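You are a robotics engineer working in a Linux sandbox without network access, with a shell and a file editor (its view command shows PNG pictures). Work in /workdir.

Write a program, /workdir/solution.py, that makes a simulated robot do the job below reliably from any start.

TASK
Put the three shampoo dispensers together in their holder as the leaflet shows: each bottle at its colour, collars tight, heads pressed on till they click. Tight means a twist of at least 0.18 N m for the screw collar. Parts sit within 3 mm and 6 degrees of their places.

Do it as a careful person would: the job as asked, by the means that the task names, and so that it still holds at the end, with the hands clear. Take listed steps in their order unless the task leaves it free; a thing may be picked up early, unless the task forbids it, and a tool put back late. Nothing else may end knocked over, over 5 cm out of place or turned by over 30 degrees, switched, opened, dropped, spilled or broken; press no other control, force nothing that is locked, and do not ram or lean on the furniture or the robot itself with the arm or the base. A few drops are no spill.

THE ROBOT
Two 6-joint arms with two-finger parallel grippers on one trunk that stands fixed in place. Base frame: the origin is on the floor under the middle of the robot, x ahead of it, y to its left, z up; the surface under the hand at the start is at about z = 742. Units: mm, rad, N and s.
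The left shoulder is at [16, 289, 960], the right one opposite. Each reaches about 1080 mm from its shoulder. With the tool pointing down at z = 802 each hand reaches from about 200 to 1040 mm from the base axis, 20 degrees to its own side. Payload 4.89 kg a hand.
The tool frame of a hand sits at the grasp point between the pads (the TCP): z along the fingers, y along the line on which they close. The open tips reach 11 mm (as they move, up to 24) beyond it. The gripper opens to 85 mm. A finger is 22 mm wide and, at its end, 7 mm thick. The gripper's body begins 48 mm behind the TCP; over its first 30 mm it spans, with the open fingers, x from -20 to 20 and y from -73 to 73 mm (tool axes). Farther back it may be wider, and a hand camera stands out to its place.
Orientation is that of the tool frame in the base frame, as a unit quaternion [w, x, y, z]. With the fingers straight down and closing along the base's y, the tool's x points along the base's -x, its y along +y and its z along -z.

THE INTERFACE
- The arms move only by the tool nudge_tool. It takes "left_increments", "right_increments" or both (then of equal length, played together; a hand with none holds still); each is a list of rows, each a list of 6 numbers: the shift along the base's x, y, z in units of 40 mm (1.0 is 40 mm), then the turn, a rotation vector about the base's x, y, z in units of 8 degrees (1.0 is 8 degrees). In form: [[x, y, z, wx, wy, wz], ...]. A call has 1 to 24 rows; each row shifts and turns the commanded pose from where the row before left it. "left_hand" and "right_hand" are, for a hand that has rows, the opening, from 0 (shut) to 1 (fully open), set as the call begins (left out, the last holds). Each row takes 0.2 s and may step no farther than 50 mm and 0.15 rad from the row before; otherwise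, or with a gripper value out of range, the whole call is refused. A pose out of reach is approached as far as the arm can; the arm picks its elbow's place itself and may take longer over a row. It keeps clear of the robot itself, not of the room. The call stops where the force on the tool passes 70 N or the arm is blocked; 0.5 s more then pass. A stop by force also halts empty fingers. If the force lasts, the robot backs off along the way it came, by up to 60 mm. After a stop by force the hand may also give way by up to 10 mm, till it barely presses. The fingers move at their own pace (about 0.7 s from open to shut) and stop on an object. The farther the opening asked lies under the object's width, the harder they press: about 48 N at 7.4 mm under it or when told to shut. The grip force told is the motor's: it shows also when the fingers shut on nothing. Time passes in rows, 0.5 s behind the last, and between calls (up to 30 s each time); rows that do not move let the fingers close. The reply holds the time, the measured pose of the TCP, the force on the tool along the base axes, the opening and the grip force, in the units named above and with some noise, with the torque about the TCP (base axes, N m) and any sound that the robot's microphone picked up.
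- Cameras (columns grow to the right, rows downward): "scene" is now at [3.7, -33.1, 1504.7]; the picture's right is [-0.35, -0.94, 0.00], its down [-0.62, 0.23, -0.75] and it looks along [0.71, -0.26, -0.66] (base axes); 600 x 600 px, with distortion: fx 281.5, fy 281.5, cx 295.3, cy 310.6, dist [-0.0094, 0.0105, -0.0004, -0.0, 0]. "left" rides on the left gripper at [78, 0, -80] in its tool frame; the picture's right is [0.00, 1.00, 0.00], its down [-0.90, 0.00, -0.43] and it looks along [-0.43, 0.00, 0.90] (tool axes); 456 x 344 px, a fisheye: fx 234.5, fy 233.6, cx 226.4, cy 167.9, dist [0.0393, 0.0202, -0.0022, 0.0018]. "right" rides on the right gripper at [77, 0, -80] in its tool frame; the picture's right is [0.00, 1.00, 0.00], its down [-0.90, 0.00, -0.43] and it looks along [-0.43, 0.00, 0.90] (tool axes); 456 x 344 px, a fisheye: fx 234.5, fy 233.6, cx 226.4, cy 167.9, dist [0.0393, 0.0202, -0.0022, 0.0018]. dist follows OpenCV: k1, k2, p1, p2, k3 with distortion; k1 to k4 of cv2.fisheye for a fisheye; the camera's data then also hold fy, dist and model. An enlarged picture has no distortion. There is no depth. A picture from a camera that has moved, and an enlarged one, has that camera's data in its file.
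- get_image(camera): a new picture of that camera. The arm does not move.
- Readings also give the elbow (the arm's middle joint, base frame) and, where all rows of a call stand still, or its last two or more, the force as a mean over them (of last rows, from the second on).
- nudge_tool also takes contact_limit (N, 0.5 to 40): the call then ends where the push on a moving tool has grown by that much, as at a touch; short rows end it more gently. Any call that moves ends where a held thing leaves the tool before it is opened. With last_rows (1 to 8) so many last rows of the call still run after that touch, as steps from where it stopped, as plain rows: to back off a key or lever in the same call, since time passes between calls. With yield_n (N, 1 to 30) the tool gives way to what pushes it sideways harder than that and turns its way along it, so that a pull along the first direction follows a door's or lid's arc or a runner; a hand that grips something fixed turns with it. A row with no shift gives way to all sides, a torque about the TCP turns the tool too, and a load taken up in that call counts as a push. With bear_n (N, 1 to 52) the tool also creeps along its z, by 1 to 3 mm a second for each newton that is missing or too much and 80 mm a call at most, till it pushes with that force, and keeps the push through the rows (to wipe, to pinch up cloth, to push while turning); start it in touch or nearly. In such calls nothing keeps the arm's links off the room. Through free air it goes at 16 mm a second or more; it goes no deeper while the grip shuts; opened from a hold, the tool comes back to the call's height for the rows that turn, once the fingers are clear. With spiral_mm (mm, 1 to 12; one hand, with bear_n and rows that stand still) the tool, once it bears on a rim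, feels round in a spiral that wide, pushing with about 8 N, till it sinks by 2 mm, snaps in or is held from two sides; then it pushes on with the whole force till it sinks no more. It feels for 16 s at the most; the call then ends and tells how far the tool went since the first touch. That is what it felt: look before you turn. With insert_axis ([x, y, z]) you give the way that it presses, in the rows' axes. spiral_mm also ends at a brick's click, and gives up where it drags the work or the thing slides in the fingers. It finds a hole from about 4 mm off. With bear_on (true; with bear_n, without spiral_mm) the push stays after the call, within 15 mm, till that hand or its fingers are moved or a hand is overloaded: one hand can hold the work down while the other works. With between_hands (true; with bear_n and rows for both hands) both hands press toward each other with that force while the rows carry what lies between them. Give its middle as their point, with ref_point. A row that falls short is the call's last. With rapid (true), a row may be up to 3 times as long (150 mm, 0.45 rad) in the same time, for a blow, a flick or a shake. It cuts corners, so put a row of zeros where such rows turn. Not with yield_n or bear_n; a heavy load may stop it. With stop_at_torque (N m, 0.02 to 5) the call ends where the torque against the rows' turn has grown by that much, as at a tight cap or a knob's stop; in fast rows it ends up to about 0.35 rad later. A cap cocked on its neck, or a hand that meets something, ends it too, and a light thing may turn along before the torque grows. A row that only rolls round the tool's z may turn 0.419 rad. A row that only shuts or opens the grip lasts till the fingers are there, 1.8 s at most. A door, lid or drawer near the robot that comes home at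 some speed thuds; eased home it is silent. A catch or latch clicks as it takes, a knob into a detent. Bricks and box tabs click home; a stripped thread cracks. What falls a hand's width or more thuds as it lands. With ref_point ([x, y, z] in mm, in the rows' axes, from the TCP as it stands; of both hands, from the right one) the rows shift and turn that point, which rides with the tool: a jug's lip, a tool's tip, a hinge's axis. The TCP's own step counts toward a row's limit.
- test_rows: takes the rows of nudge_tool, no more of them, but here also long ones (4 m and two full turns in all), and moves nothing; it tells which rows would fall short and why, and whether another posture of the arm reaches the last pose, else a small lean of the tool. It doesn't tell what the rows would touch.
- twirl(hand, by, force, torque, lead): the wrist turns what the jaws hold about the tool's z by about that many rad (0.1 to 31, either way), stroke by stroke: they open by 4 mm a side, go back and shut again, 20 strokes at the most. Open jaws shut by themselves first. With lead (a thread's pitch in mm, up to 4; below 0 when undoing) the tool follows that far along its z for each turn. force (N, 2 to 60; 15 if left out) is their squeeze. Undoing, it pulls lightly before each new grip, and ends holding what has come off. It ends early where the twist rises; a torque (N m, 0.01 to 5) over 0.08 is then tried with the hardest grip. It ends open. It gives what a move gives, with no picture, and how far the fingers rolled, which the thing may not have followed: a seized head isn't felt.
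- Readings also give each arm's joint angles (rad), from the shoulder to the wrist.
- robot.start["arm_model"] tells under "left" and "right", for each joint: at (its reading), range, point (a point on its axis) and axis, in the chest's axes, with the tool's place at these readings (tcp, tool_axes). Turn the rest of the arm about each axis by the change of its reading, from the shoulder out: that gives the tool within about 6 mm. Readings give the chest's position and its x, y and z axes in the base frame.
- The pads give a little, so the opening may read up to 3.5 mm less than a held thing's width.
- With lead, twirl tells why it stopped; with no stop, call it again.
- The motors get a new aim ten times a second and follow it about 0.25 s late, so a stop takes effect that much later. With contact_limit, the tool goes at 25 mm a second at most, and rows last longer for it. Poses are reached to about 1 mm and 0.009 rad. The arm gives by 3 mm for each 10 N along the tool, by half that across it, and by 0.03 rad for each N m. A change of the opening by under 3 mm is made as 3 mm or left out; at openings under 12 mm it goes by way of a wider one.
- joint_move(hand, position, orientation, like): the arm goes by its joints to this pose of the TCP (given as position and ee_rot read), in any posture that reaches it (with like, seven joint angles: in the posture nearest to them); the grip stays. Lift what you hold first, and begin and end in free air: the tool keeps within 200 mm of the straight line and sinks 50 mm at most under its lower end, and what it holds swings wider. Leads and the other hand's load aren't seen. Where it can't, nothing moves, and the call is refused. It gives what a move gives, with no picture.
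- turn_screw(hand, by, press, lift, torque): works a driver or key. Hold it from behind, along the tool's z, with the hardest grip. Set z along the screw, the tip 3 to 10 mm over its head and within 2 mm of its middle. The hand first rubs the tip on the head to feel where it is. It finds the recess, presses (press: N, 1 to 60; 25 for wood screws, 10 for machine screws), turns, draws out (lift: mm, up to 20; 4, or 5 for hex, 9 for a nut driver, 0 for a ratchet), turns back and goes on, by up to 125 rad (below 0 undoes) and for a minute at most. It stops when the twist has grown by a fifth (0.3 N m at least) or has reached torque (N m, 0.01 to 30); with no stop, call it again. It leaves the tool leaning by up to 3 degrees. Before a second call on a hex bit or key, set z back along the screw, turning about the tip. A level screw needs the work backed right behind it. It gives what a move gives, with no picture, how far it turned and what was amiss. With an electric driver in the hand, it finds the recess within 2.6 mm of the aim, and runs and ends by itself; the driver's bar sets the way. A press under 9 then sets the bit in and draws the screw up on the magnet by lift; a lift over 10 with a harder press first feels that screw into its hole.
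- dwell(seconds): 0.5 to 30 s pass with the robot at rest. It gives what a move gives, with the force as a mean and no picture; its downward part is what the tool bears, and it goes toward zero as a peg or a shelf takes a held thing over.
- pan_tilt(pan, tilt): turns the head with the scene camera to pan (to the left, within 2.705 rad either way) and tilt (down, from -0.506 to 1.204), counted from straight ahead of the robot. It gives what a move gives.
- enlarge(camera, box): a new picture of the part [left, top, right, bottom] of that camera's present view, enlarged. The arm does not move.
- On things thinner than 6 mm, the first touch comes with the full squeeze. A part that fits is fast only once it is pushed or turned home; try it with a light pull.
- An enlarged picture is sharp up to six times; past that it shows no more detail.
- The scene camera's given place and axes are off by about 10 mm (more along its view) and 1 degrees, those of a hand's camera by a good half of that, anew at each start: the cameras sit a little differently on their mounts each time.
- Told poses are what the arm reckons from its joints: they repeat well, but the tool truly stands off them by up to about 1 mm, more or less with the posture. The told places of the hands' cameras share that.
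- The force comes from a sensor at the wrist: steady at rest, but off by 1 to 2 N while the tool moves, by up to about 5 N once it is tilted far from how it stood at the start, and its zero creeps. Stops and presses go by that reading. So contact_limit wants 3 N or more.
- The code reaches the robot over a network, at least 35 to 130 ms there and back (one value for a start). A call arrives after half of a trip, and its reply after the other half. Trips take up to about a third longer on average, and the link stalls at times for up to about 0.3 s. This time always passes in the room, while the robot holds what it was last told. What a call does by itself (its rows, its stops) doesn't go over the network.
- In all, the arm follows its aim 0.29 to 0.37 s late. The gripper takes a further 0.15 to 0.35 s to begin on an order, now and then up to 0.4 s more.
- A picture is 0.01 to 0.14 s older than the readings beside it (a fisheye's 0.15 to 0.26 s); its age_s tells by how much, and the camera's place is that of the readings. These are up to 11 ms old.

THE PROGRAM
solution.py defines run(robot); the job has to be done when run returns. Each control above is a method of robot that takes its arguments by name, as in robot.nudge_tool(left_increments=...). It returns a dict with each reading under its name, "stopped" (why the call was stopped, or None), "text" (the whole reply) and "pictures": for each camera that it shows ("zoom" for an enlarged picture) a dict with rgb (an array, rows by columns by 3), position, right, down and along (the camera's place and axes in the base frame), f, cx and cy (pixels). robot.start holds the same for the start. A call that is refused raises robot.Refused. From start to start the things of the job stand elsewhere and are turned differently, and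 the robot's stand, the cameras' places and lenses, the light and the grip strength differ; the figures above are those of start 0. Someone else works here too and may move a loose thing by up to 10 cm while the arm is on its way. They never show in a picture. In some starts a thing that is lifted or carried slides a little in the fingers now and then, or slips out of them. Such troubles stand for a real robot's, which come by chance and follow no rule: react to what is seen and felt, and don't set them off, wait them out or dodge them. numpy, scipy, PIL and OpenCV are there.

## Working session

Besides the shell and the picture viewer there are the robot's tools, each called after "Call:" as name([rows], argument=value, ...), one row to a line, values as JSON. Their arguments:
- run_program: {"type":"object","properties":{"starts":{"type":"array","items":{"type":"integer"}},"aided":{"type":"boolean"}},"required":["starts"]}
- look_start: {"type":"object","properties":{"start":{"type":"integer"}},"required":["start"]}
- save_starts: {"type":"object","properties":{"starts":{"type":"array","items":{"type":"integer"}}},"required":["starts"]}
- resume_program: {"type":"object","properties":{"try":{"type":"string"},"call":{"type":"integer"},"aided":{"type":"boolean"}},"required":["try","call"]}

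Start 0 reads:
time_s: 0.0
left_position: [548.1, 116.4, 1033.0]
left_ee_rot: [0.0, 0.0, 1.0, 0.0]
left_contact_force: [0.0, 0.0, 0.0]
left_ft_torque: [0.0, 0.0, 0.0]
left_gripper_width: 85.2
left_grasp_force: 0.0
left_joint angles: [0.321, 0.19, 0.0, 1.644, 1.836, 1.571, 0.321]
left_elbow: [134.1, 388.1, 1377.0]
right_position: [464.4, -395.6, 1014.0]
right_ee_rot: [0.0, 0.0, 1.0, 0.0]
right_contact_force: [0.0, 0.0, 0.0]
right_ft_torque: [0.0, 0.0, 0.0]
right_gripper_width: 85.2
right_grasp_force: 0.0
right_joint angles: [-0.278, -0.216, 0.0, 2.096, 1.88, 1.571, -0.276]
right_elbow: [-25.9, -388.0, 1374.9]
chest position: [0.0, -0.0, 960.2]
chest axes: [[1.0, 0.0003, 0.0], [-0.0003, 1.0, 0.0], [0.0, 0.0, 1.0]]
head pan, tilt: [-0.353, 0.717]
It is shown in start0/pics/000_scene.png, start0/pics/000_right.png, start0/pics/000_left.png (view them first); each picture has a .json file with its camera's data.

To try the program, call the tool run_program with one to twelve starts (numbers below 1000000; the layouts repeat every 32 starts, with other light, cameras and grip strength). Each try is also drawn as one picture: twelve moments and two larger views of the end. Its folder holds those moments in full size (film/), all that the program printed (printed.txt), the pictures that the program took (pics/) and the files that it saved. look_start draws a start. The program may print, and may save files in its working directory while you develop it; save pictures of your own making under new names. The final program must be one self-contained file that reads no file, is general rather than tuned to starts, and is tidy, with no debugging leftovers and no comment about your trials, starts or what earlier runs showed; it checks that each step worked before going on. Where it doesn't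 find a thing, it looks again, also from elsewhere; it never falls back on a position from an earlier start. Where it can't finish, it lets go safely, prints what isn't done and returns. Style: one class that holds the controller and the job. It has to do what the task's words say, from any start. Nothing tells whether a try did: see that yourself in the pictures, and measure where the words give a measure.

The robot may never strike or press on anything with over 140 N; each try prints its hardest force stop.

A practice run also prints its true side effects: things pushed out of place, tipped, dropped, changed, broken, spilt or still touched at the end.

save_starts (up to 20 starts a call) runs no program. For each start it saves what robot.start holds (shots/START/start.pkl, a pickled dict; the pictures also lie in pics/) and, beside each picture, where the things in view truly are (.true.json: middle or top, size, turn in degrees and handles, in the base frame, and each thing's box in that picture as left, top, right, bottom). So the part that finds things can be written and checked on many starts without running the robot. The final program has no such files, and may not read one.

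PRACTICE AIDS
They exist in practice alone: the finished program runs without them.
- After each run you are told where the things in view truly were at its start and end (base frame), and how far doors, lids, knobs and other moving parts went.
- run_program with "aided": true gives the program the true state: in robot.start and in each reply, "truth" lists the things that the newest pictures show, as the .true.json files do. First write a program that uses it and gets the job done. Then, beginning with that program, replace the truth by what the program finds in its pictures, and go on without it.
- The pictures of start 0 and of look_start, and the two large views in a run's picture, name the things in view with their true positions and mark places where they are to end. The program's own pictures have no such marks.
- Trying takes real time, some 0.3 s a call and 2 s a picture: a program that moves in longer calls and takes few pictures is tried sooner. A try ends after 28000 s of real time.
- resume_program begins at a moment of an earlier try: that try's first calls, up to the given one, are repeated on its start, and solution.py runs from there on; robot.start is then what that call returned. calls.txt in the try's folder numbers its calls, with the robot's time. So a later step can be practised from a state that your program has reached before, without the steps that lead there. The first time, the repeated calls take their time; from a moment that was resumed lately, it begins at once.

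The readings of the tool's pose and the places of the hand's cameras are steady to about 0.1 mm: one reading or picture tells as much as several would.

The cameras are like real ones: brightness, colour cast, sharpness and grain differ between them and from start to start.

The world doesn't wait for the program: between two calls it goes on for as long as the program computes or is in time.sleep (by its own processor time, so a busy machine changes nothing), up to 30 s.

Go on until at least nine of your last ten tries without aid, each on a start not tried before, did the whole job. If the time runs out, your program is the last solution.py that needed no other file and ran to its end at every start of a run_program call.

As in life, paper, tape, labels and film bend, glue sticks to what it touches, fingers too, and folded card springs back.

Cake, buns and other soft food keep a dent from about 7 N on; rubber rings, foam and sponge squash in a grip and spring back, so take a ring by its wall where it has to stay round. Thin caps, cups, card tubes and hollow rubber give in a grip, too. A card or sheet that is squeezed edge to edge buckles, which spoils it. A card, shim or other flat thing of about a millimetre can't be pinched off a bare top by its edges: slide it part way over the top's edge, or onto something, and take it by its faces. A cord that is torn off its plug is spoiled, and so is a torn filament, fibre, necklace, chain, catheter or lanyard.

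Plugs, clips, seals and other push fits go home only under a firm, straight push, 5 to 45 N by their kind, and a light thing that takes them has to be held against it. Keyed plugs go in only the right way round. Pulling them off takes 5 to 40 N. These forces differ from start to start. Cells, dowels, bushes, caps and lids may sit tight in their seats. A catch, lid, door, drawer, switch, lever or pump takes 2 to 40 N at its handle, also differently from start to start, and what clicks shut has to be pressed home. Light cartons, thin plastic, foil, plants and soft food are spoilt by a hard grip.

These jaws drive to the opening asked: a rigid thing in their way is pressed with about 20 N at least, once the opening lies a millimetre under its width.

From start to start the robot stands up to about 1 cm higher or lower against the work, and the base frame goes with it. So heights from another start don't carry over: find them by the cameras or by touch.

```bash
cd /workdir && ls -laR . | head -50 && cat start0/pics/*.json; nproc; free -g; python3 -c "import cv2, numpy, scipy; print(cv2.__version__, numpy.__version__, scipy.__version__)"
```

```text
.:
total 16
drwxr-xr-x  4 agent agent 4096 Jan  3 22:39 .
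drwxr-xr-x 22 root  root  4096 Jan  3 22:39 ..
drwxr-xr-x  2 agent agent 4096 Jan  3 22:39 pics
drwxr-xr-x  3 agent agent 4096 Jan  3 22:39 start0

./pics:
total 8
drwxr-xr-x 2 agent agent 4096 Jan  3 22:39 .
drwxr-xr-x 4 agent agent 4096 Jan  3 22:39 ..

./start0:
total 12
drwxr-xr-x 3 agent agent 4096 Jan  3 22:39 .
drwxr-xr-x 4 agent agent 4096 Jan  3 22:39 ..
drwxr-xr-x 2 agent agent 4096 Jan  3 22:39 pics

./start0/pics:
total 944
drwxr-xr-x 2 agent agent   4096 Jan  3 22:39 .
drwxr-xr-x 3 agent agent   4096 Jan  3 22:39 ..
-rw-r--r-- 1 agent agent    270 Jan  1  1970 000_left.json
-rw-r--r-- 1 agent agent 205623 Jan  1  1970 000_left.png
-rw-r--r-- 1 agent agent    267 Jan  1  1970 000_right.json
-rw-r--r-- 1 agent agent 210107 Jan  1  1970 000_right.png
-rw-r--r-- 1 agent agent    269 Jan  1  1970 000_scene.json
-rw-r--r-- 1 agent agent 521619 Jan  1  1970 000_scene.png
{"position": [471.1, 117.1, 1111.8], "right": [-0.0014, 1.0, -0.0003], "down": [0.9028, 0.0014, 0.4301], "along": [0.4301, 0.0003, -0.9028], "f": 234.5, "cx": 226.4, "cy": 167.9, "fy": 233.6, "dist": [0.0393, 0.0202, -0.0022, 0.0018], "model": "fisheye", "age_s": 0.215}{"position": [386.5, -395.7, 1092.5], "right": [-0.001, 1.0, -0.0005], "down": [0.9027, 0.001, 0.4302], "along": [0.4302, -0.0, -0.9027], "f": 234.5, "cx": 226.4, "cy": 167.9, "fy": 233.6, "dist": [0.0393, 0.0202, -0.0022, 0.0018], "model": "fisheye", "age_s": 0.207}{"position": [3.7, -33.1, 1504.7], "right": [-0.3457, -0.9383, 0.0], "down": [-0.617, 0.2273, -0.7534], "along": [0.707, -0.2605, -0.6575], "f": 281.5, "cx": 295.3, "cy": 310.6, "fy": 281.5, "dist": [-0.0094, 0.0105, -0.0004, -0.0, 0], "model": "radial", "age_s": 0.02}2
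               total        used        free      shared  buff/cache   available
Mem:               3           0           3           0           0           3
Swap:              0           0           0
4.12.0 2.3.5 1.16.1
```

View /workdir/start0/pics/000_scene.png

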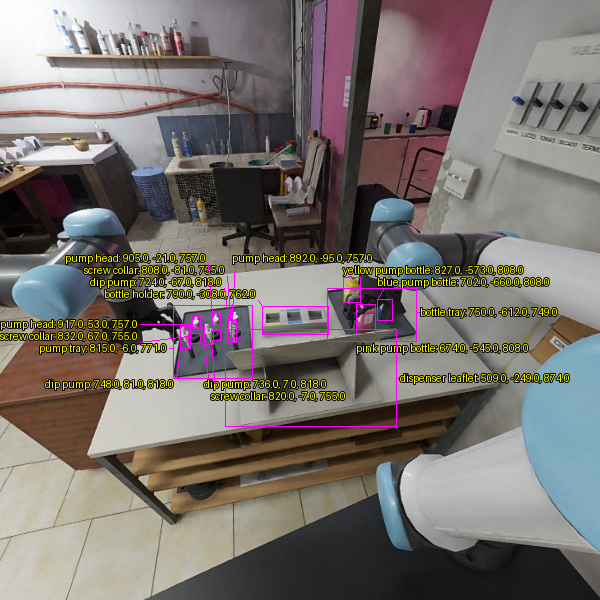

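View /workdir/start0/pics/000_right.png

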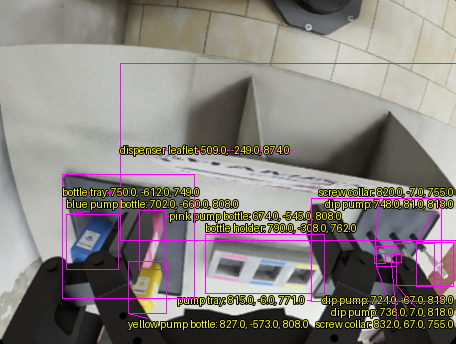

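View /workdir/start0/pics/000_left.png

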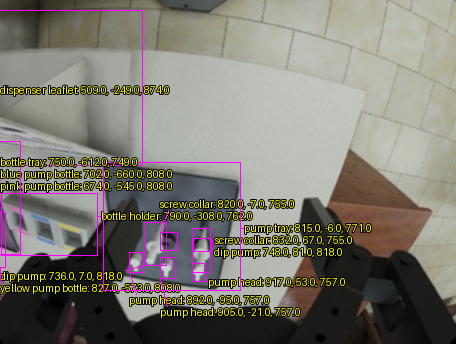

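Call:
save_starts(starts=[0,1,2,3,4,5,6,7,8,9,10,11,12,13,14,15])

```text
shots/0: start.pkl, pics/000_scene.true.json, pics/000_right.true.json, pics/000_left.true.json
shots/1: start.pkl, pics/000_scene.true.json, pics/000_right.true.json, pics/000_left.true.json
shots/2: start.pkl, pics/000_scene.true.json, pics/000_right.true.json, pics/000_left.true.json
shots/3: start.pkl, pics/000_scene.true.json, pics/000_right.true.json, pics/000_left.true.json
shots/4: start.pkl, pics/000_scene.true.json, pics/000_right.true.json, pics/000_left.true.json
shots/5: start.pkl, pics/000_scene.true.json, pics/000_right.true.json, pics/000_left.true.json
shots/6: start.pkl, pics/000_scene.true.json, pics/000_right.true.json, pics/000_left.true.json
shots/7: start.pkl, pics/000_scene.true.json, pics/000_right.true.json, pics/000_left.true.json
shots/8: start.pkl, pics/000_scene.true.json, pics/000_right.true.json, pics/000_left.true.json
shots/9: start.pkl, pics/000_scene.true.json, pics/000_right.true.json, pics/000_left.true.json
shots/10: start.pkl, pics/000_scene.true.json, pics/000_right.true.json, pics/000_left.true.json
shots/11: start.pkl, pics/000_scene.true.json, pics/000_right.true.json, pics/000_left.true.json
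shots/12: start.pkl, pics/000_scene.true.json, pics/000_right.true.json, pics/000_left.true.json
shots/13: start.pkl, pics/000_scene.true.json, pics/000_right.true.json, pics/000_left.true.json
shots/14: start.pkl, pics/000_scene.true.json, pics/000_right.true.json, pics/000_left.true.json
shots/15: start.pkl, pics/000_scene.true.json, pics/000_right.true.json, pics/000_left.true.json
```

Call:
look_start(start=1)

```text
time_s: 0.0
left_position: [483.4, 444.3, 1047.4]
left_ee_rot: [0.0, 0.001, 1.0, 0.0]
left_contact_force: [0.0, 0.0, 0.0]
left_ft_torque: [0.0, 0.0, 0.0]
left_gripper_width: 85.2
left_grasp_force: 0.0
left_joint angles: [-0.379, -0.188, 0.0, 1.986, 1.796, 1.571, -0.38]
left_elbow: [-11.2, 383.9, 1377.1]
right_position: [586.2, -126.8, 1048.2]
right_ee_rot: [0.0, 0.001, 1.0, 0.0]
right_contact_force: [0.0, 0.0, 0.0]
right_ft_torque: [0.0, 0.0, 0.0]
right_gripper_width: 85.2
right_grasp_force: 0.0
right_joint angles: [0.284, 0.246, 0.0, 1.534, 1.78, 1.571, 0.284]
right_elbow: [158.0, -384.1, 1372.1]
chest position: [-0.1, 0.1, 960.0]
chest axes: [[1.0, -0.0003, 0.0], [0.0003, 1.0, 0.0], [0.0, 0.0, 1.0]]
head pan, tilt: [0.284, 0.611]
pictures: runs/002_start1/pics/000_scene.png, runs/002_start1/pics/000_right.png, runs/002_start1/pics/000_left.png
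```

```bash
cd /workdir && ls shots/0/pics && python3 -c "
import json,pickle
d=json.load(open('shots/0/pics/000_scene.true.json'))
print(json.dumps(d)[:6000])
s=pickle.load(open('shots/0/start.pkl','rb'))
for k,v in s.items():
    if k=='pictures':
        for c,p in v.items(): print(c,{a:(b if a!='rgb' else b.shape) for a,b in p.items()})
    else: print(k,v)
"
```

```text
000_left.json
000_left.png
000_left.true.json
000_right.json
000_right.png
000_right.true.json
000_scene.json
000_scene.png
000_scene.true.json
{"time_s": 0.0, "things": [{"name": "bottle holder", "centre": [790.0, -308.0, 762.0], "size": [250.0, 90.0, 40.0], "yaw": 76.0, "tilt": 0, "foot_top_z": [742.0, 782.0], "box": [262, 306, 328, 334]}, {"name": "pink pump bottle", "centre": [674.0, -545.0, 808.0], "size": [50.0, 50.0, 124.0], "yaw": 85.0, "tilt": 0, "foot_top_z": [746.0, 870.0], "box": [356, 304, 375, 333]}, {"name": "dip pump", "centre": [724.0, -67.0, 818.0], "size": [26.0, 26.0, 144.0], "yaw": 81.0, "tilt": 0, "foot_top_z": [746.0, 890.0], "box": [228, 320, 236, 342]}, {"name": "blue pump bottle", "centre": [702.0, -660.0, 808.0], "size": [50.0, 50.0, 124.0], "yaw": 74.0, "tilt": 0, "foot_top_z": [746.0, 870.0], "box": [377, 299, 392, 320]}, {"name": "dip pump", "centre": [736.0, 7.0, 818.0], "size": [26.0, 26.0, 144.0], "yaw": 81.0, "tilt": 0, "foot_top_z": [746.0, 890.0], "box": [204, 323, 213, 344]}, {"name": "yellow pump bottle", "centre": [827.0, -573.0, 808.0], "size": [50.0, 50.0, 124.0], "yaw": 90.0, "tilt": 0, "foot_top_z": [746.0, 870.0], "box": [343, 277, 360, 302]}, {"name": "dip pump", "centre": [748.0, 81.0, 818.0], "size": [26.0, 26.0, 144.0], "yaw": 81.0, "tilt": 0, "foot_top_z": [746.0, 890.0], "box": [180, 326, 190, 348]}, {"name": "screw collar", "centre": [808.0, -81.0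, 755.0], "size": [36.0, 36.0, 18.0], "yaw": -99.0, "tilt": 0, "foot_top_z": [746.0, 764.0], "box": [231, 327, 241, 338]}, {"name": "pump head", "centre": [892.0, -95.0, 757.0], "size": [25.0, 46.0, 22.0], "yaw": 81.0, "tilt": 0, "foot_top_z": [746.0, 768.0], "box": [232, 311, 239, 323]}, {"name": "screw collar", "centre": [820.0, -7.0, 755.0], "size": [36.0, 36.0, 18.0], "yaw": -99.0, "tilt": 0, "foot_top_z": [746.0, 764.0], "box": [211, 330, 220, 340]}, {"name": "pump head", "centre": [905.0, -21.0, 757.0], "size": [25.0, 46.0, 22.0], "yaw": 81.0, "tilt": 0, "foot_top_z": [746.0, 768.0], "box": [212, 314, 220, 325]}, {"name": "screw collar", "centre": [832.0, 67.0, 755.0], "size": [36.0, 36.0, 18.0], "yaw": -99.0, "tilt": 0, "foot_top_z": [746.0, 764.0], "box": [188, 333, 200, 343]}, {"name": "pump head", "centre": [917.0, 53.0, 757.0], "size": [25.0, 46.0, 22.0], "yaw": 81.0, "tilt": 0, "foot_top_z": [746.0, 768.0], "box": [192, 316, 200, 328]}, {"name": "dispenser leaflet", "centre": [509.0, -249.0, 874.0], "size": [420.0, 193.0, 265.0], "yaw": 81.0, "tilt": 0, "foot_top_z": [742.0, 1007.0], "box": [225, 329, 396, 426]}, {"name": "pump tray", "centre": [815.0, -6.0, 771.0], "size": [260.0, 320.0, 59.0], "yaw": 81.0, "tilt": 0, "foot_top_z": [742.0, 801.0], "box": [173, 305, 252, 378]}, {"name": "bottle tray", "centre": [750.0, -612.0, 749.0], "size": [260.0, 320.0, 14.0], "yaw": 81.0, "tilt": 0, "foot_top_z": [742.0, 756.0], "box": [327, 288, 416, 341]}]}
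stopped None
text time_s: 0.0
left_position: [548.1, 116.4, 1033.0]
left_ee_rot: [0.0, 0.0, 1.0, 0.0]
left_contact_force: [0.0, 0.0, 0.0]
left_ft_torque: [0.0, 0.0, 0.0]
left_gripper_width: 85.2
left_grasp_force: 0.0
left_joint angles: [0.321, 0.19, 0.0, 1.644, 1.836, 1.571, 0.321]
left_elbow: [134.1, 388.1, 1377.0]
right_position: [464.4, -395.6, 1014.0]
right_ee_rot: [0.0, 0.0, 1.0, 0.0]
right_contact_force: [0.0, 0.0, 0.0]
right_ft_torque: [0.0, 0.0, 0.0]
right_gripper_width: 85.2
right_grasp_force: 0.0
right_joint angles: [-0.278, -0.216, 0.0, 2.096, 1.88, 1.571, -0.276]
right_elbow: [-25.9, -388.0, 1374.9]
chest position: [0.0, -0.0, 960.2]
chest axes: [[1.0, 0.0003, 0.0], [-0.0003, 1.0, 0.0], [0.0, 0.0, 1.0]]
head pan, tilt: [-0.353, 0.717]
time_s 0.0
left_position [548.1, 116.4, 1033.0]
left_ee_rot [0.0, 0.0, 1.0, 0.0]
left_contact_force [0.0, 0.0, 0.0]
left_ft_torque [0.0, 0.0, 0.0]
left_gripper_width 85.2
left_grasp_force 0.0
left_joint angles [0.321, 0.19, 0.0, 1.644, 1.836, 1.571, 0.321]
left_elbow [134.1, 388.1, 1377.0]
right_position [464.4, -395.6, 1014.0]
right_ee_rot [0.0, 0.0, 1.0, 0.0]
right_contact_force [0.0, 0.0, 0.0]
right_ft_torque [0.0, 0.0, 0.0]
right_gripper_width 85.2
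right_grasp_force 0.0
right_joint angles [-0.278, -0.216, 0.0, 2.096, 1.88, 1.571, -0.276]
right_elbow [-25.9, -388.0, 1374.9]
chest position [0.0, -0.0, 960.2]
chest axes [[1.0, 0.0003, 0.0], [-0.0003, 1.0, 0.0], [0.0, 0.0, 1.0]]
head pan, tilt [-0.353, 0.717]
scene {'position': array([   3.7,  -33.1, 1504.7]), 'right': array([-0.3457, -0.9383,  0.    ]), 'down': array([-0.617 ,  0.2273, -0.7534]), 'along': array([ 0.707 , -0.2605, -0.6575]), 'f': 281.5, 'cx': 295.3, 'cy': 310.6, 'fy': 281.5, 'dist': array([-0.0094,  0.0105, -0.0004, -0.    ,  0.    ]), 'model': 'radial', 'age_s': 0.02, 'rgb': (600, 600, 3)}
right {'position': array([ 386.5, -395.7, 1092.5]), 'right': array([-1.e-03,  1.e+00, -5.e-04]), 'down': array([0.9027, 0.001 , 0.4302]), 'along': array([ 0.4302, -0.    , -0.9027]), 'f': 234.5, 'cx': 226.4, 'cy': 167.9, 'fy': 233.6, 'dist': array([ 0.0393,  0.0202, -0.0022,  0.0018]), 'model': 'fisheye', 'age_s': 0.207, 'rgb': (344, 456, 3)}
left {'position': array([ 471.1,  117.1, 1111.8]), 'right': array([-1.4e-03,  1.0e+00, -3.0e-04]), 'down': array([0.9028, 0.0014, 0.4301]), 'along': array([ 4.301e-01,  3.000e-04, -9.028e-01]), 'f': 234.5, 'cx': 226.4, 'cy': 167.9, 'fy': 233.6, 'dist': array([ 0.0393,  0.0202, -0.0022,  0.0018]), 'model': 'fisheye', 'age_s': 0.215, 'rgb': (344, 456, 3)}
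arm_model {'left': {'at': [0.32097, 0.19042, 0.0, 1.64445, 1.83556, 1.57045, 0.32114], 'range': [[-2.96706, 2.96706], [-1.65806, 1.95477], [0.0, 0.0], [0.03491, 2.86234], [-1.15192, 4.76475], [-2.96706, 2.96706], [-3.05433, 3.05433]], 'point': [[60.0, 420.0, 0.0], [16.5, 289.0, 0.0], [16.5, 289.0, 0.0], [134.2, 388.0, 417.3], [493.2, 268.6, 315.0], [453.2, 148.1, 315.0], [548.1, 116.5, 215.0]], 'axis': [[0.0, 0.0, -1.0], [0.3154, 0.9489, 0.0], [0.0, 0.0, 0.0], [0.3154, 0.9489, 0.0], [-0.3154, -0.9489, 0.0], [0.9489, -0.3154, 0.0006], [-0.0004, 0.0005, 1.0]], 'slides': [False, False, False, False, False, False, False], 'tcp': [548.2, 116.4, 73.0], 'tool_axes': [[-1.0, -0.0002, -0.0004], [-0.0002, 1.0, -0.0005], [0.0004, -0.0005, -1.0]]}, 'right': {'at': [-0.27698, -0.2166, 0.0, 2.09614, 1.88059, 1.57132, -0.27663], 'range': [[-2.96706, 2.96706], [-1.65806, 1.95477], [0.0, 0.0], [0.03491, 2.86234], [-1.15192, 4.76475], [-2.96706, 2.96706], [-3.05433, 3.05433]], 'point': [[60.0, -420.0, 0.0], [97.7, -287.3, 0.0], [97.7, -287.3, 0.0], [-25.9, -388.3, 415.1], [333.3, -490.4, 295.9], [368.0, -368.3, 295.9], [464.3, -395.7, 196.0]], 'axis': [[0.0, 0.0, 1.0], [0.2734, 0.9619, 0.0], [0.0, 0.0, 0.0], [0.2734, 0.9619, 0.0], [-0.2734, -0.9619, 0.0], [-0.9619, 0.2734, -0.0008], [0.0007, -0.0007, -1.0]], 'slides': [False, False, False, False, False, False, False], 'tcp': [464.4, -395.8, 53.9], 'tool_axes': [[-1.0, 0.0004, -0.0007], [0.0004, 1.0, -0.0007], [0.0007, -0.0007, -1.0]]}}
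```

View /workdir/runs/002_start1/pics/000_scene.png

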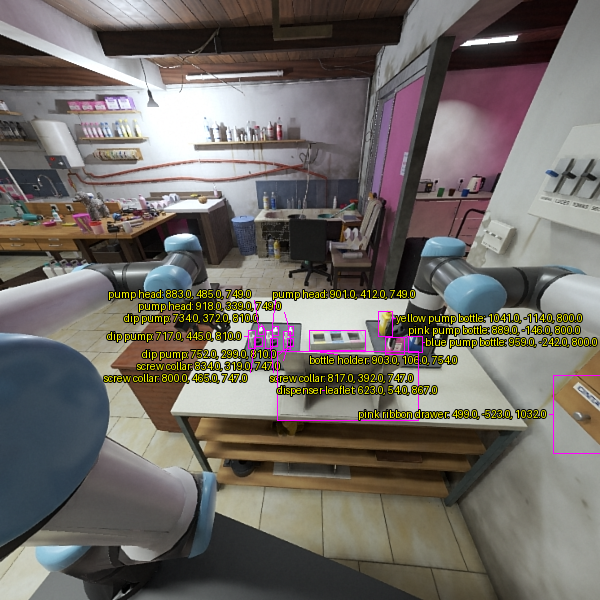

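Call:
save_starts(starts=[16,17,18,19,20,21,22,23,24,25,26,27,28,29,30,31])

```text
shots/16: start.pkl, pics/000_scene.true.json, pics/000_right.true.json, pics/000_left.true.json
shots/17: start.pkl, pics/000_scene.true.json, pics/000_right.true.json, pics/000_left.true.json
shots/18: start.pkl, pics/000_scene.true.json, pics/000_right.true.json, pics/000_left.true.json
shots/19: start.pkl, pics/000_scene.true.json, pics/000_right.true.json, pics/000_left.true.json
shots/20: start.pkl, pics/000_scene.true.json, pics/000_right.true.json, pics/000_left.true.json
shots/21: start.pkl, pics/000_scene.true.json, pics/000_right.true.json, pics/000_left.true.json
shots/22: start.pkl, pics/000_scene.true.json, pics/000_right.true.json, pics/000_left.true.json
shots/23: start.pkl, pics/000_scene.true.json, pics/000_right.true.json, pics/000_left.true.json
shots/24: start.pkl, pics/000_scene.true.json, pics/000_right.true.json, pics/000_left.true.json
shots/25: start.pkl, pics/000_scene.true.json, pics/000_right.true.json, pics/000_left.true.json
shots/26: start.pkl, pics/000_scene.true.json, pics/000_right.true.json, pics/000_left.true.json
shots/27: start.pkl, pics/000_scene.true.json, pics/000_right.true.json, pics/000_left.true.json
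shots/28: start.pkl, pics/000_scene.true.json, pics/000_right.true.json, pics/000_left.true.json
shots/29: start.pkl, pics/000_scene.true.json, pics/000_right.true.json, pics/000_left.true.json
shots/30: start.pkl, pics/000_scene.true.json, pics/000_right.true.json, pics/000_left.true.json
shots/31: start.pkl, pics/000_scene.true.json, pics/000_right.true.json, pics/000_left.true.json
```

```bash
cd /workdir && python3 -c "
import json,pickle
for i in range(32):
    T={}
    for c in ['scene','left','right']:
        d=json.load(open(f'shots/{i}/pics/000_{c}.true.json'))
        for t in d['things']:
            T[(t['name'],tuple(t['centre']) if 'centre' in t else ())]=t
    s=pickle.load(open(f'shots/{i}/start.pkl','rb'))
    print('==',i,s['left_position'],s['right_position'],s['head pan, tilt'])
    print('   ','; '.join('%s %s %s'%(k[0].replace('pump bottle','').replace('dispenser ',''),[int(x) for x in k[1]],int(t.get('yaw',0))) for k,t in sorted(T.items()) if k[0] not in ('dip pump','screw collar','pump head')))
"
```

```text
== 0 [548.1, 116.4, 1033.0] [464.4, -395.6, 1014.0] [-0.353, 0.717]
    blue  [702, -660, 808] 74; bottle holder [790, -308, 762] 76; bottle tray [750, -612, 749] 81; leaflet [509, -249, 874] 81; pink  [674, -545, 808] 85; pump tray [815, -6, 771] 81; yellow  [827, -573, 808] 90
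== 1 [483.4, 444.3, 1047.4] [586.2, -126.8, 1048.2] [0.284, 0.611]
    blue  [959, -242, 800] 97; bottle holder [903, 106, 754] 109; leaflet [623, 54, 867] 103; pink  [889, -146, 800] 108; pink ribbon drawer [499, -523, 1032] 0; yellow  [1041, -114, 800] 113
== 2 [618.7, 167.8, 1104.0] [627.1, -453.1, 1068.9] [-0.323, 0.595]
    blue  [697, -566, 811] 70; bottle holder [792, -215, 765] 87; bottle tray [749, -521, 752] 77; leaflet [528, -176, 877] 80; pink  [678, -448, 811] 81; pump tray [838, 62, 774] 80; yellow  [828, -488, 811] 86
== 3 [600.6, 150.0, 1035.3] [679.6, -365.3, 1037.2] [-0.173, 0.75]
    blue  [713, -530, 807] 78; bottle holder [773, -178, 761] 92; bottle tray [758, -479, 748] 85; leaflet [524, -132, 874] 81; pink  [678, -416, 807] 89; pump tray [841, 104, 770] 80; yellow  [832, -436, 807] 94
== 4 [540.6, 145.6, 1052.1] [616.2, -405.8, 1085.5] [-0.297, 0.579]
    blue  [769, -545, 802] 79; bottle holder [826, -183, 756] 84; bottle tray [813, -493, 743] 86; leaflet [526, -160, 869] 85; pink  [733, -431, 802] 90; pump tray [839, 97, 766] 83; yellow  [887, -448, 802] 95
== 5 [695.8, 264.8, 996.4] [653.9, -443.1, 1023.3] [0.003, 0.569]
    blue  [870, 397, 802] -95; bottle holder [869, 19, 756] -122; bottle tray [832, 341, 743] -88; pink  [919, 289, 802] -84; pump tray [851, -273, 765] -93; yellow  [763, 289, 802] -79
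== 6 [494.9, 263.0, 1088.8] [566.9, -176.3, 1026.1] [-0.026, 0.632]
    blue  [858, -360, 804] 94; bottle holder [795, -23, 758] 114; bottle tray [886, -298, 745] 101; leaflet [548, -70, 871] 100; pink  [792, -261, 804] 105; pump tray [762, 272, 768] 99; yellow  [945, -235, 804] 110
== 7 [505.6, 241.9, 1090.3] [694.9, -202.9, 1000.2] [0.059, 0.532]
    blue  [865, -355, 806] 95; bottle holder [817, -14, 760] 102; bottle tray [892, -292, 747] 102; leaflet [559, -48, 873] 99; pink  [797, -257, 806] 106; pump tray [779, 265, 770] 102; yellow  [949, -228, 806] 111
== 8 [515.1, 350.9, 1034.7] [657.3, -254.3, 1001.4] [-0.077, 0.752]
    blue  [888, -384, 797] 98; bottle holder [819, -14, 751] 89; bottle tray [912, -321, 738] 105; leaflet [580, -66, 864] 103; pink  [816, -290, 797] 109; pump tray [772, 274, 761] 103; yellow  [967, -255, 797] 114
== 9 [561.1, 232.5, 1052.2] [516.3, -218.5, 1039.1] [0.122, 0.773]
    blue  [938, 446, 799] -112; bottle holder [806, 114, 753] -98; pink  [953, 328, 799] -101; pump tray [754, -166, 762] -103; yellow  [805, 373, 799] -96
== 10 [561.1, 347.9, 1012.3] [531.1, -179.2, 1090.6] [0.033, 0.862]
    blue  [827, -410, 796] 83; bottle holder [856, -38, 750] 93; leaflet [578, -52, 863] 92; pink  [782, -299, 796] 94; pump tray [827, 249, 760] 92; yellow  [937, -305, 796] 99
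== 11 [668.8, 168.8, 1020.0] [657.1, -278.7, 1064.0] [0.113, 0.52]
    blue  [907, 383, 809] -100; bottle holder [864, 29, 763] -93; bottle tray [864, 331, 750] -93; pink  [946, 271, 809] -89; pump tray [853, -267, 772] -94; yellow  [791, 285, 809] -84
== 12 [542.3, 277.5, 1095.1] [523.0, -202.6, 1024.9] [0.012, 0.775]
    blue  [817, -426, 805] 92; bottle holder [809, -65, 759] 81; leaflet [543, -57, 871] 94; pink  [755, -325, 805] 103; pump tray [807, 230, 768] 92; yellow  [908, -304, 805] 108
== 13 [486.0, 347.1, 1094.5] [601.3, -164.2, 1055.9] [0.059, 0.881]
    blue  [873, -346, 815] 95; bottle holder [813, 14, 769] 74; bottle tray [901, -284, 756] 102; leaflet [557, -29, 882] 101; pink  [806, -248, 815] 106; pump tray [759, 305, 779] 101; yellow  [958, -221, 815] 111
== 14 [531.0, 179.5, 1091.9] [648.4, -367.3, 1049.0] [-0.017, 0.833]
    blue  [879, 441, 798] -94; bottle holder [873, 51, 752] -85; pink  [930, 333, 798] -83; pump tray [840, -225, 761] -91; yellow  [775, 330, 798] -78
== 15 [624.0, 372.2, 1109.1] [618.3, -229.6, 1074.7] [-0.01, 0.906]
    blue  [862, -408, 809] 78; bottle holder [879, -66, 763] 88; leaflet [604, -49, 875] 90; pink  [827, -294, 809] 89; pink ribbon drawer [349, -582, 1040] 0; yellow  [981, -314, 809] 94
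== 16 [593.6, 197.2, 1036.1] [545.6, -289.2, 1012.4] [-0.024, 0.876]
    blue  [822, 384, 804] -85; bottle holder [852, 2, 758] -102; bottle tray [794, 322, 745] -78; pink  [889, 286, 804] -74; pump tray [814, -293, 768] -88; yellow  [736, 259, 804] -69
== 17 [571.5, 247.6, 1072.9] [535.7, -165.6, 1011.3] [-0.068, 0.737]
    blue  [785, -431, 816] 83; bottle holder [842, -80, 770] 97; bottle tray [825, -376, 757] 90; leaflet [566, -35, 882] 88; pink  [740, -321, 816] 94; pump tray [836, 223, 779] 89; yellow  [895, -326, 816] 99
== 18 [683.5, 362.0, 1069.9] [549.0, -263.0, 1066.0] [-0.129, 0.649]
    blue  [774, -446, 799] 85; bottle holder [811, -91, 753] 86; bottle tray [812, -390, 740] 92; leaflet [541, -109, 866] 92; pink  [726, -338, 799] 96; pump tray [793, 190, 762] 92; yellow  [881, -337, 799] 101
== 19 [548.1, 118.4, 1034.3] [650.2, -341.6, 1098.6] [0.002, 0.829]
    blue  [861, 358, 808] -94; bottle holder [831, -14, 762] -101; bottle tray [823, 302, 749] -87; pink  [910, 250, 808] -83; pump tray [806, -303, 771] -93; yellow  [755, 249, 808] -78
== 20 [543.0, 138.1, 1075.3] [568.4, -370.5, 1080.7] [-0.019, 0.686]
    blue  [829, 361, 812] -97; bottle holder [812, 4, 766] -73; bottle tray [790, 305, 753] -90; pink  [875, 251, 812] -86; pump tray [840, -284, 775] -89; yellow  [720, 255, 812] -81
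== 21 [563.8, 253.7, 1080.0] [504.5, -243.3, 1073.7] [-0.154, 0.731]
    blue  [762, -494, 800] 80; bottle holder [800, -116, 754] 103; leaflet [557, -109, 867] 87; pink  [722, -382, 800] 91; pink ribbon drawer [271, -626, 1032] 0; pump tray [835, 165, 764] 87; yellow  [877, -394, 800] 96
== 22 [543.9, 136.3, 1068.5] [497.0, -335.8, 1085.9] [0.045, 0.735]
    blue  [852, 371, 797] -92; bottle holder [805, 20, 751] -105; pink  [908, 266, 797] -81; yellow  [753, 256, 797] -76
== 23 [363.9, 653.2, 1053.8] [673.6, -261.4, 1026.6] [-0.003, 0.782]
    blue  [836, -367, 803] 85; bottle holder [821, -10, 757] 81; bottle tray [874, -311, 744] 92; leaflet [577, -34, 869] 95; pink  [787, -259, 803] 96; pink ribbon drawer [365, -585, 1034] 0; yellow  [942, -258, 803] 101
== 24 [636.2, 257.5, 1029.9] [653.7, -282.6, 1007.3] [-0.045, 0.737]
    blue  [851, -448, 804] 86; bottle holder [839, -79, 758] 89; bottle tray [888, -391, 745] 93; leaflet [581, -73, 871] 91; pink  [801, -340, 804] 97; pump tray [844, 207, 768] 92; yellow  [956, -338, 804] 102
== 25 [565.2, 265.1, 1062.1] [532.7, -173.6, 1094.6] [0.045, 0.663]
    blue  [931, -414, 809] 99; bottle holder [850, -34, 763] 109; leaflet [624, -61, 876] 96; pink  [857, -321, 809] 110; pump tray [855, 254, 772] 96; yellow  [1007, -282, 809] 115
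== 26 [544.6, 131.2, 1025.0] [579.1, -382.8, 1098.0] [0.01, 0.618]
    blue  [1026, 383, 806] -108; bottle holder [952, 15, 760] -116; pink  [1049, 266, 806] -97; yellow  [898, 300, 806] -92
== 27 [556.1, 65.9, 1089.1] [499.0, -361.3, 1091.1] [-0.365, 0.646]
    blue  [686, -662, 807] 82; bottle holder [737, -273, 761] 65; leaflet [504, -239, 874] 80; pink  [643, -551, 807] 93; pump tray [813, 0, 770] 80; yellow  [798, -558, 807] 98
== 28 [547.4, 120.4, 1091.4] [620.7, -329.2, 1105.5] [-0.262, 0.897]
    blue  [733, -539, 811] 78; bottle holder [831, -179, 765] 79; bottle tray [778, -488, 752] 85; leaflet [536, -142, 878] 82; pink  [698, -426, 811] 89; pump tray [834, 110, 775] 82; yellow  [852, -445, 811] 94
== 29 [596.3, 271.0, 1052.7] [658.8, -228.1, 1081.2] [-0.04, 0.571]
    blue  [849, -403, 801] 87; bottle holder [865, -65, 755] 96; bottle tray [886, -346, 742] 94; leaflet [566, -105, 868] 95; pink  [797, -296, 801] 98; pump tray [805, 232, 765] 94; yellow  [952, -291, 801] 103
== 30 [640.6, 170.5, 1016.1] [560.0, -402.5, 1068.3] [-0.04, 0.668]
    blue  [896, 351, 801] -101; bottle holder [842, -9, 755] -92; bottle tray [852, 299, 742] -94; pink  [933, 238, 801] -90; pump tray [821, -298, 764] -93; yellow  [779, 255, 801] -85
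== 31 [650.4, 240.0, 996.5] [636.2, -371.2, 1005.2] [0.023, 0.719]
    blue  [907, 389, 797] -106; bottle holder [887, 38, 751] -99; bottle tray [859, 341, 738] -99; pink  [935, 273, 797] -95; pump tray [834, -255, 761] -95; yellow  [782, 302, 797] -90
```

```bash
cd /workdir && mkdir -p v && python3 -c "
import cv2,numpy as np
ims=[]
for i in [5,9,11,16,23,26]:
    im=cv2.imread(f'shots/{i}/pics/000_scene.png')
    ims.append(im)
cv2.imwrite('v/m.png',np.vstack([np.hstack(ims[:3]),np.hstack(ims[3:])]))
"; cat shots/5/pics/000_scene.true.json
```

```text
{"time_s": 0.0, "things": [{"name": "bottle holder", "centre": [869.0, 19.0, 756.0], "size": [250.0, 90.0, 40.0], "yaw": -122.0, "tilt": 0, "foot_top_z": [736.0, 776.0], "box": [253, 342, 323, 386]}, {"name": "pink pump bottle", "centre": [919.0, 289.0, 802.0], "size": [50.0, 50.0, 124.0], "yaw": -84.0, "tilt": 0, "foot_top_z": [740.0, 864.0], "box": [207, 334, 225, 362]}, {"name": "dip pump", "centre": [934.0, -202.0, 812.0], "size": [26.0, 26.0, 144.0], "yaw": -93.0, "tilt": 0, "foot_top_z": [740.0, 884.0], "box": [343, 323, 350, 344]}, {"name": "blue pump bottle", "centre": [870.0, 397.0, 802.0], "size": [50.0, 50.0, 124.0], "yaw": -95.0, "tilt": 0, "foot_top_z": [740.0, 864.0], "box": [173, 340, 195, 371]}, {"name": "dip pump", "centre": [931.0, -276.0, 812.0], "size": [26.0, 26.0, 144.0], "yaw": -93.0, "tilt": 0, "foot_top_z": [740.0, 884.0], "box": [364, 324, 371, 344]}, {"name": "yellow pump bottle", "centre": [763.0, 289.0, 802.0], "size": [50.0, 50.0, 124.0], "yaw": -79.0, "tilt": 0, "foot_top_z": [740.0, 864.0], "box": [197, 357, 216, 393]}, {"name": "dip pump", "centre": [927.0, -351.0, 812.0], "size": [26.0, 26.0, 144.0], "yaw": -93.0, "tilt": 0, "foot_top_z": [740.0, 884.0], "box": [384, 325, 392, 345]}, {"name":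 "screw collar", "centre": [849.0, -198.0, 749.0], "size": [36.0, 36.0, 18.0], "yaw": 87.0, "tilt": 0, "foot_top_z": [740.0, 758.0], "box": [341, 362, 352, 373]}, {"name": "pump head", "centre": [764.0, -193.0, 751.0], "size": [25.0, 46.0, 22.0], "yaw": -93.0, "tilt": 0, "foot_top_z": [740.0, 762.0], "box": [345, 377, 353, 389]}, {"name": "screw collar", "centre": [846.0, -272.0, 749.0], "size": [36.0, 36.0, 18.0], "yaw": 87.0, "tilt": 0, "foot_top_z": [740.0, 758.0], "box": [362, 363, 373, 373]}, {"name": "pump head", "centre": [760.0, -268.0, 751.0], "size": [25.0, 46.0, 22.0], "yaw": -93.0, "tilt": 0, "foot_top_z": [740.0, 762.0], "box": [367, 378, 375, 390]}, {"name": "screw collar", "centre": [842.0, -347.0, 749.0], "size": [36.0, 36.0, 18.0], "yaw": 87.0, "tilt": 0, "foot_top_z": [740.0, 758.0], "box": [382, 363, 393, 374]}, {"name": "pump head", "centre": [757.0, -343.0, 751.0], "size": [25.0, 46.0, 22.0], "yaw": -93.0, "tilt": 0, "foot_top_z": [740.0, 762.0], "box": [388, 379, 397, 390]}, {"name": "bottle tray", "centre": [832.0, 341.0, 743.0], "size": [260.0, 320.0, 14.0], "yaw": -88.0, "tilt": 0, "foot_top_z": [736.0, 750.0], "box": [147, 343, 240, 410]}, {"name": "pump tray", "centre": [851.0, -273.0, 765.0], "size": [260.0, 320.0, 59.0], "yaw": -93.0, "tilt": 0, "foot_top_z": [736.0, 795.0], "box": [329, 339, 415, 404]}]}
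```

View /workdir/v/m.png

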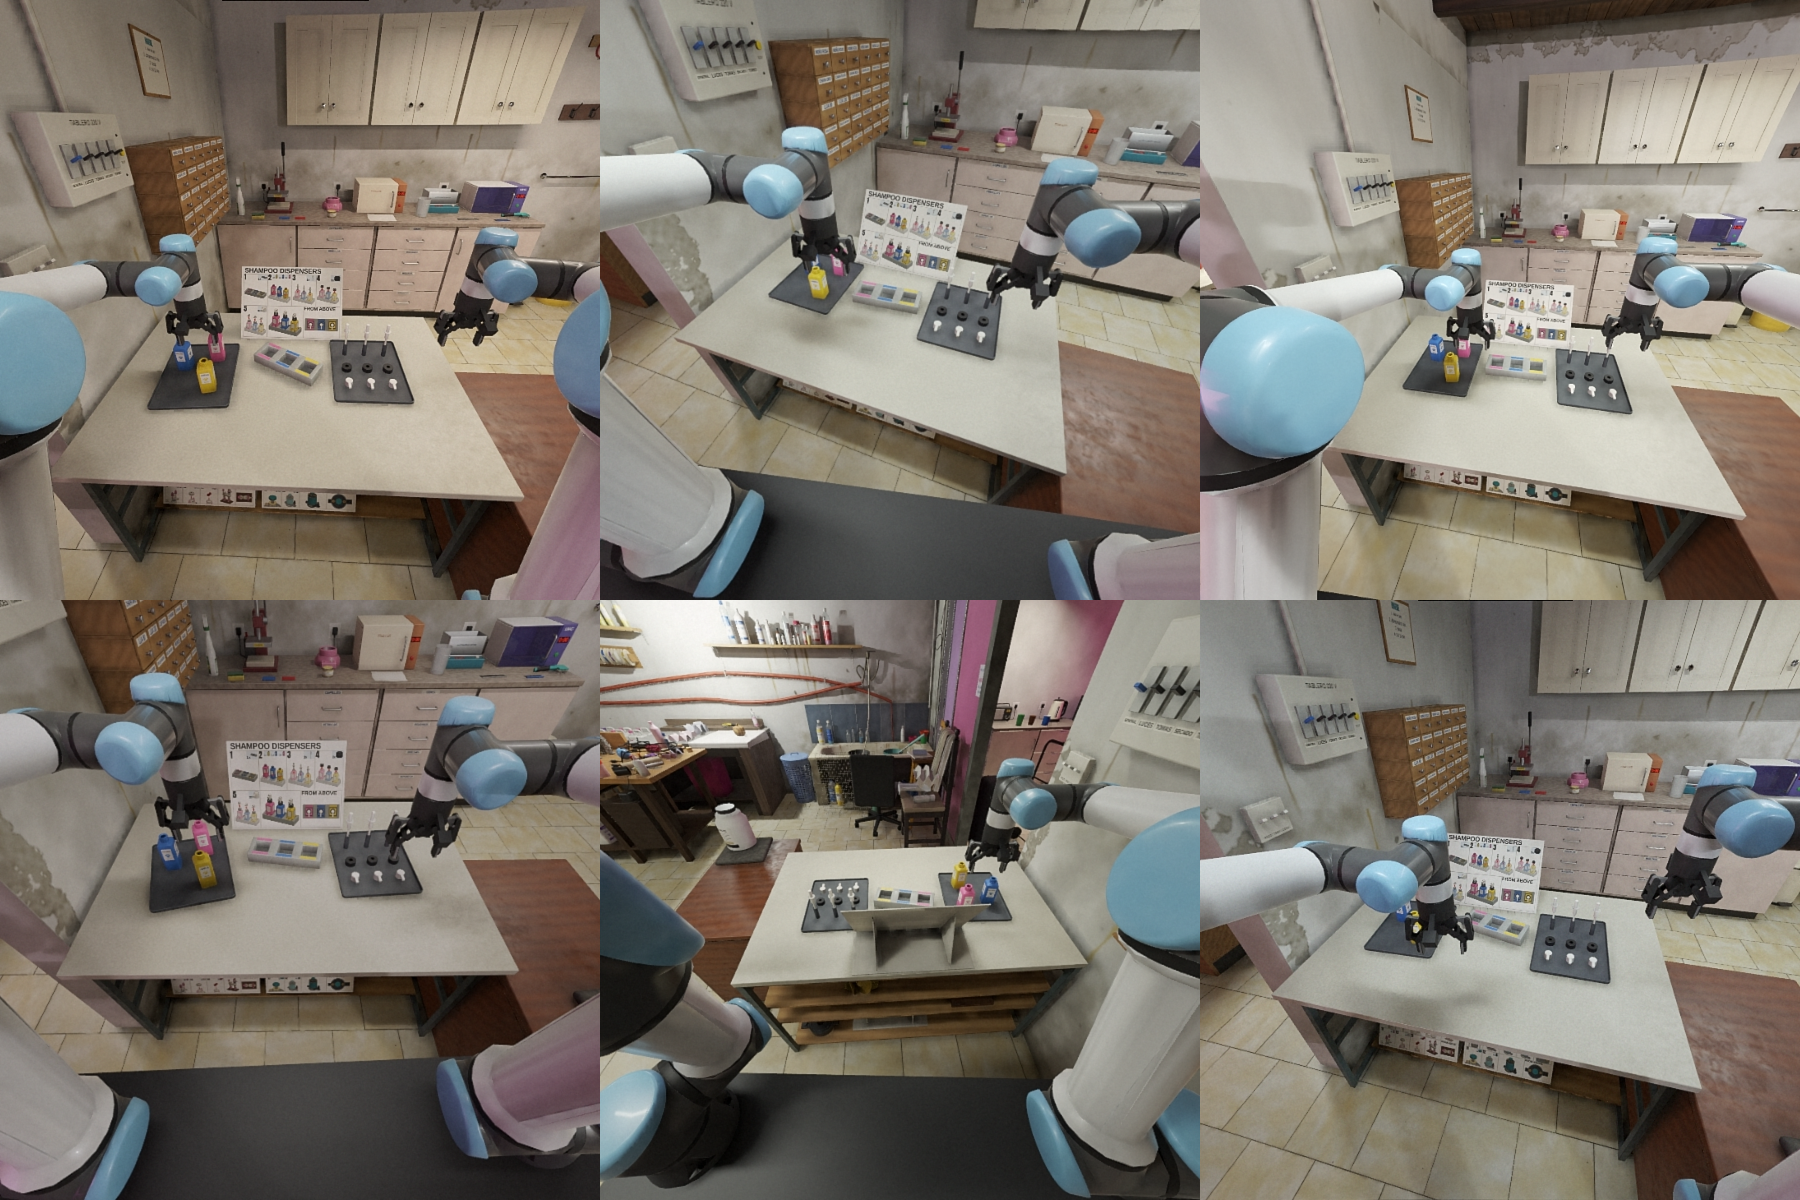

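```bash
cd /workdir && cat > solution.py <<'E'
def run(robot):
    for box in ([222,125,352,240],[225,140,290,190],[285,140,350,190],[225,180,290,232],[285,180,350,232],[245,220,325,280],[325,200,430,305],[140,210,240,315]):
        r=robot.enlarge(camera='scene',box=box)
        print(r['text'])
        for c,p in r['pictures'].items(): print(c,{a:(b if a!='rgb' else b.shape) for a,b in p.items()})
    print(r.get('truth'))
    print([a for a in dir(robot)])
E
```

```text
(no output)
```

Call:
run_program(starts=[16], aided=true)

```text
start 16: the program ran to its end; ended at 0 s after 8 calls; force stops 0; side effects: none; picture: runs/004_start16/film.png
truly, at the start (base frame, mm): bottle holder middle [852.0, 2.0, 758.0], turned -102.0 degrees; pink pump bottle middle [889.0, 286.0, 804.0], turned -74.0 degrees; dip pump middle [890.0, -214.0, 814.0], turned -88.0 degrees; blue pump bottle middle [822.0, 384.0, 804.0], turned -85.0 degrees; dip pump middle [893.0, -289.0, 814.0], turned -88.0 degrees; yellow pump bottle middle [736.0, 259.0, 804.0], turned -69.0 degrees; dip pump middle [897.0, -364.0, 814.0], turned -88.0 degrees; screw collar middle [805.0, -218.0, 751.0], turned 92.0 degrees; pump head middle [720.0, -222.0, 753.0], turned -88.0 degrees; screw collar middle [809.0, -293.0, 751.0], turned 92.0 degrees; pump head middle [723.0, -297.0, 753.0], turned -88.0 degrees; screw collar middle [812.0, -368.0, 751.0], turned 92.0 degrees; pump head middle [726.0, -372.0, 753.0], turned -88.0 degrees; bottle tray middle [794.0, 322.0, 745.0], turned -78.0 degrees; pump tray middle [814.0, -293.0, 768.0], turned -88.0 degrees
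truly, at the end (base frame, mm): bottle holder middle [852.0, 2.0, 758.0], turned -102.0 degrees; pink pump bottle middle [889.0, 286.0, 804.0], turned -74.0 degrees; dip pump middle [890.0, -214.0, 814.0], turned -88.0 degrees; blue pump bottle middle [822.0, 384.0, 804.0], turned -85.0 degrees; dip pump middle [893.0, -289.0, 814.0], turned -88.0 degrees; yellow pump bottle middle [736.0, 259.0, 804.0], turned -69.0 degrees; dip pump middle [897.0, -364.0, 814.0], turned -88.0 degrees; screw collar middle [805.0, -218.0, 751.0], turned 92.0 degrees; pump head middle [720.0, -222.0, 753.0], turned -88.0 degrees; screw collar middle [809.0, -293.0, 751.0], turned 92.0 degrees; pump head middle [723.0, -297.0, 753.0], turned -88.0 degrees; screw collar middle [812.0, -368.0, 751.0], turned 92.0 degrees; pump head middle [726.0, -372.0, 753.0], turned -88.0 degrees; bottle tray middle [794.0, 322.0, 745.0], turned -78.0 degrees; pump tray middle [814.0, -293.0, 768.0], turned -88.0 degrees
z': [738.0, 778.0]}, {'name': 'pink pump bottle', 'centre': [889.0, 286.0, 804.0], 'size': [50.0, 50.0, 124.0], 'yaw': -74.0, 'tilt': 0, 'foot_top_z': [742.0, 866.0]}, {'name': 'dip pump', 'centre': [890.0, -214.0, 814.0], 'size': [26.0, 26.0, 144.0], 'yaw': -88.0, 'tilt': 0, 'foot_top_z': [742.0, 886.0]}, {'name': 'blue pump bottle', 'centre': [822.0, 384.0, 804.0], 'size': [50.0, 50.0, 124.0], 'yaw': -85.0, 'tilt': 0, 'foot_top_z': [742.0, 866.0]}, {'name': 'dip pump', 'centre': [893.0, -289.0, 814.0], 'size': [26.0, 26.0, 144.0], 'yaw': -88.0, 'tilt': 0, 'foot_top_z': [742.0, 886.0]}, {'name': 'yellow pump bottle', 'centre': [736.0, 259.0, 804.0], 'size': [50.0, 50.0, 124.0], 'yaw': -69.0, 'tilt': 0, 'foot_top_z': [742.0, 866.0]}, {'name': 'dip pump', 'centre': [897.0, -364.0, 814.0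], 'size': [26.0, 26.0, 144.0], 'yaw': -88.0, 'tilt': 0, 'foot_top_z': [742.0, 886.0]}, {'name': 'screw collar', 'centre': [805.0, -218.0, 751.0], 'size': [36.0, 36.0, 18.0], 'yaw': 92.0, 'tilt': 0, 'foot_top_z': [742.0, 760.0]}, {'name': 'pump head', 'centre': [720.0, -222.0, 753.0], 'size': [25.0, 46.0, 22.0], 'yaw': -88.0, 'tilt': 0, 'foot_top_z': [742.0, 764.0]}, {'name': 'screw collar', 'centre': [809.0, -293.0, 751.0], 'size': [36.0, 36.0, 18.0], 'yaw': 92.0, 'tilt': 0, 'foot_top_z': [742.0, 760.0]}, {'name': 'pump head', 'centre': [723.0, -297.0, 753.0], 'size': [25.0, 46.0, 22.0], 'yaw': -88.0, 'tilt': 0, 'foot_top_z': [742.0, 764.0]}, {'name': 'screw collar', 'centre': [812.0, -368.0, 751.0], 'size': [36.0, 36.0, 18.0], 'yaw': 92.0, 'tilt': 0, 'foot_top_z': [742.0, 760.0]}, {'name': 'pump head', 'centre': [726.0, -372.0, 753.0], 'size': [25.0, 46.0, 22.0], 'yaw': -88.0, 'tilt': 0, 'foot_top_z': [742.0, 764.0]}, {'name': 'bottle tray', 'centre': [794.0, 322.0, 745.0], 'size': [260.0, 320.0, 14.0], 'yaw': -78.0, 'tilt': 0, 'foot_top_z': [738.0, 752.0]}, {'name': 'pump tray', 'centre': [814.0, -293.0, 768.0], 'size': [260.0, 320.0, 59.0], 'yaw': -88.0, 'tilt': 0, 'foot_top_z': [738.0, 797.0]}]
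['Refused', '__class__', '__copy__', '__deepcopy__', '__delattr__', '__dict__', '__dir__', '__doc__', '__eq__', '__firstlineno__', '__format__', '__ge__', '__getattr__', '__getattribute__', '__getstate__', '__gt__', '__hash__', '__init__', '__init_subclass__', '__le__', '__lt__', '__module__', '__ne__', '__new__', '__reduce__', '__reduce_ex__', '__repr__', '__setattr__', '__sizeof__', '__static_attributes__', '__str__', '__subclasshook__', '__weakref__', '_answer', '_n', 'start']
```

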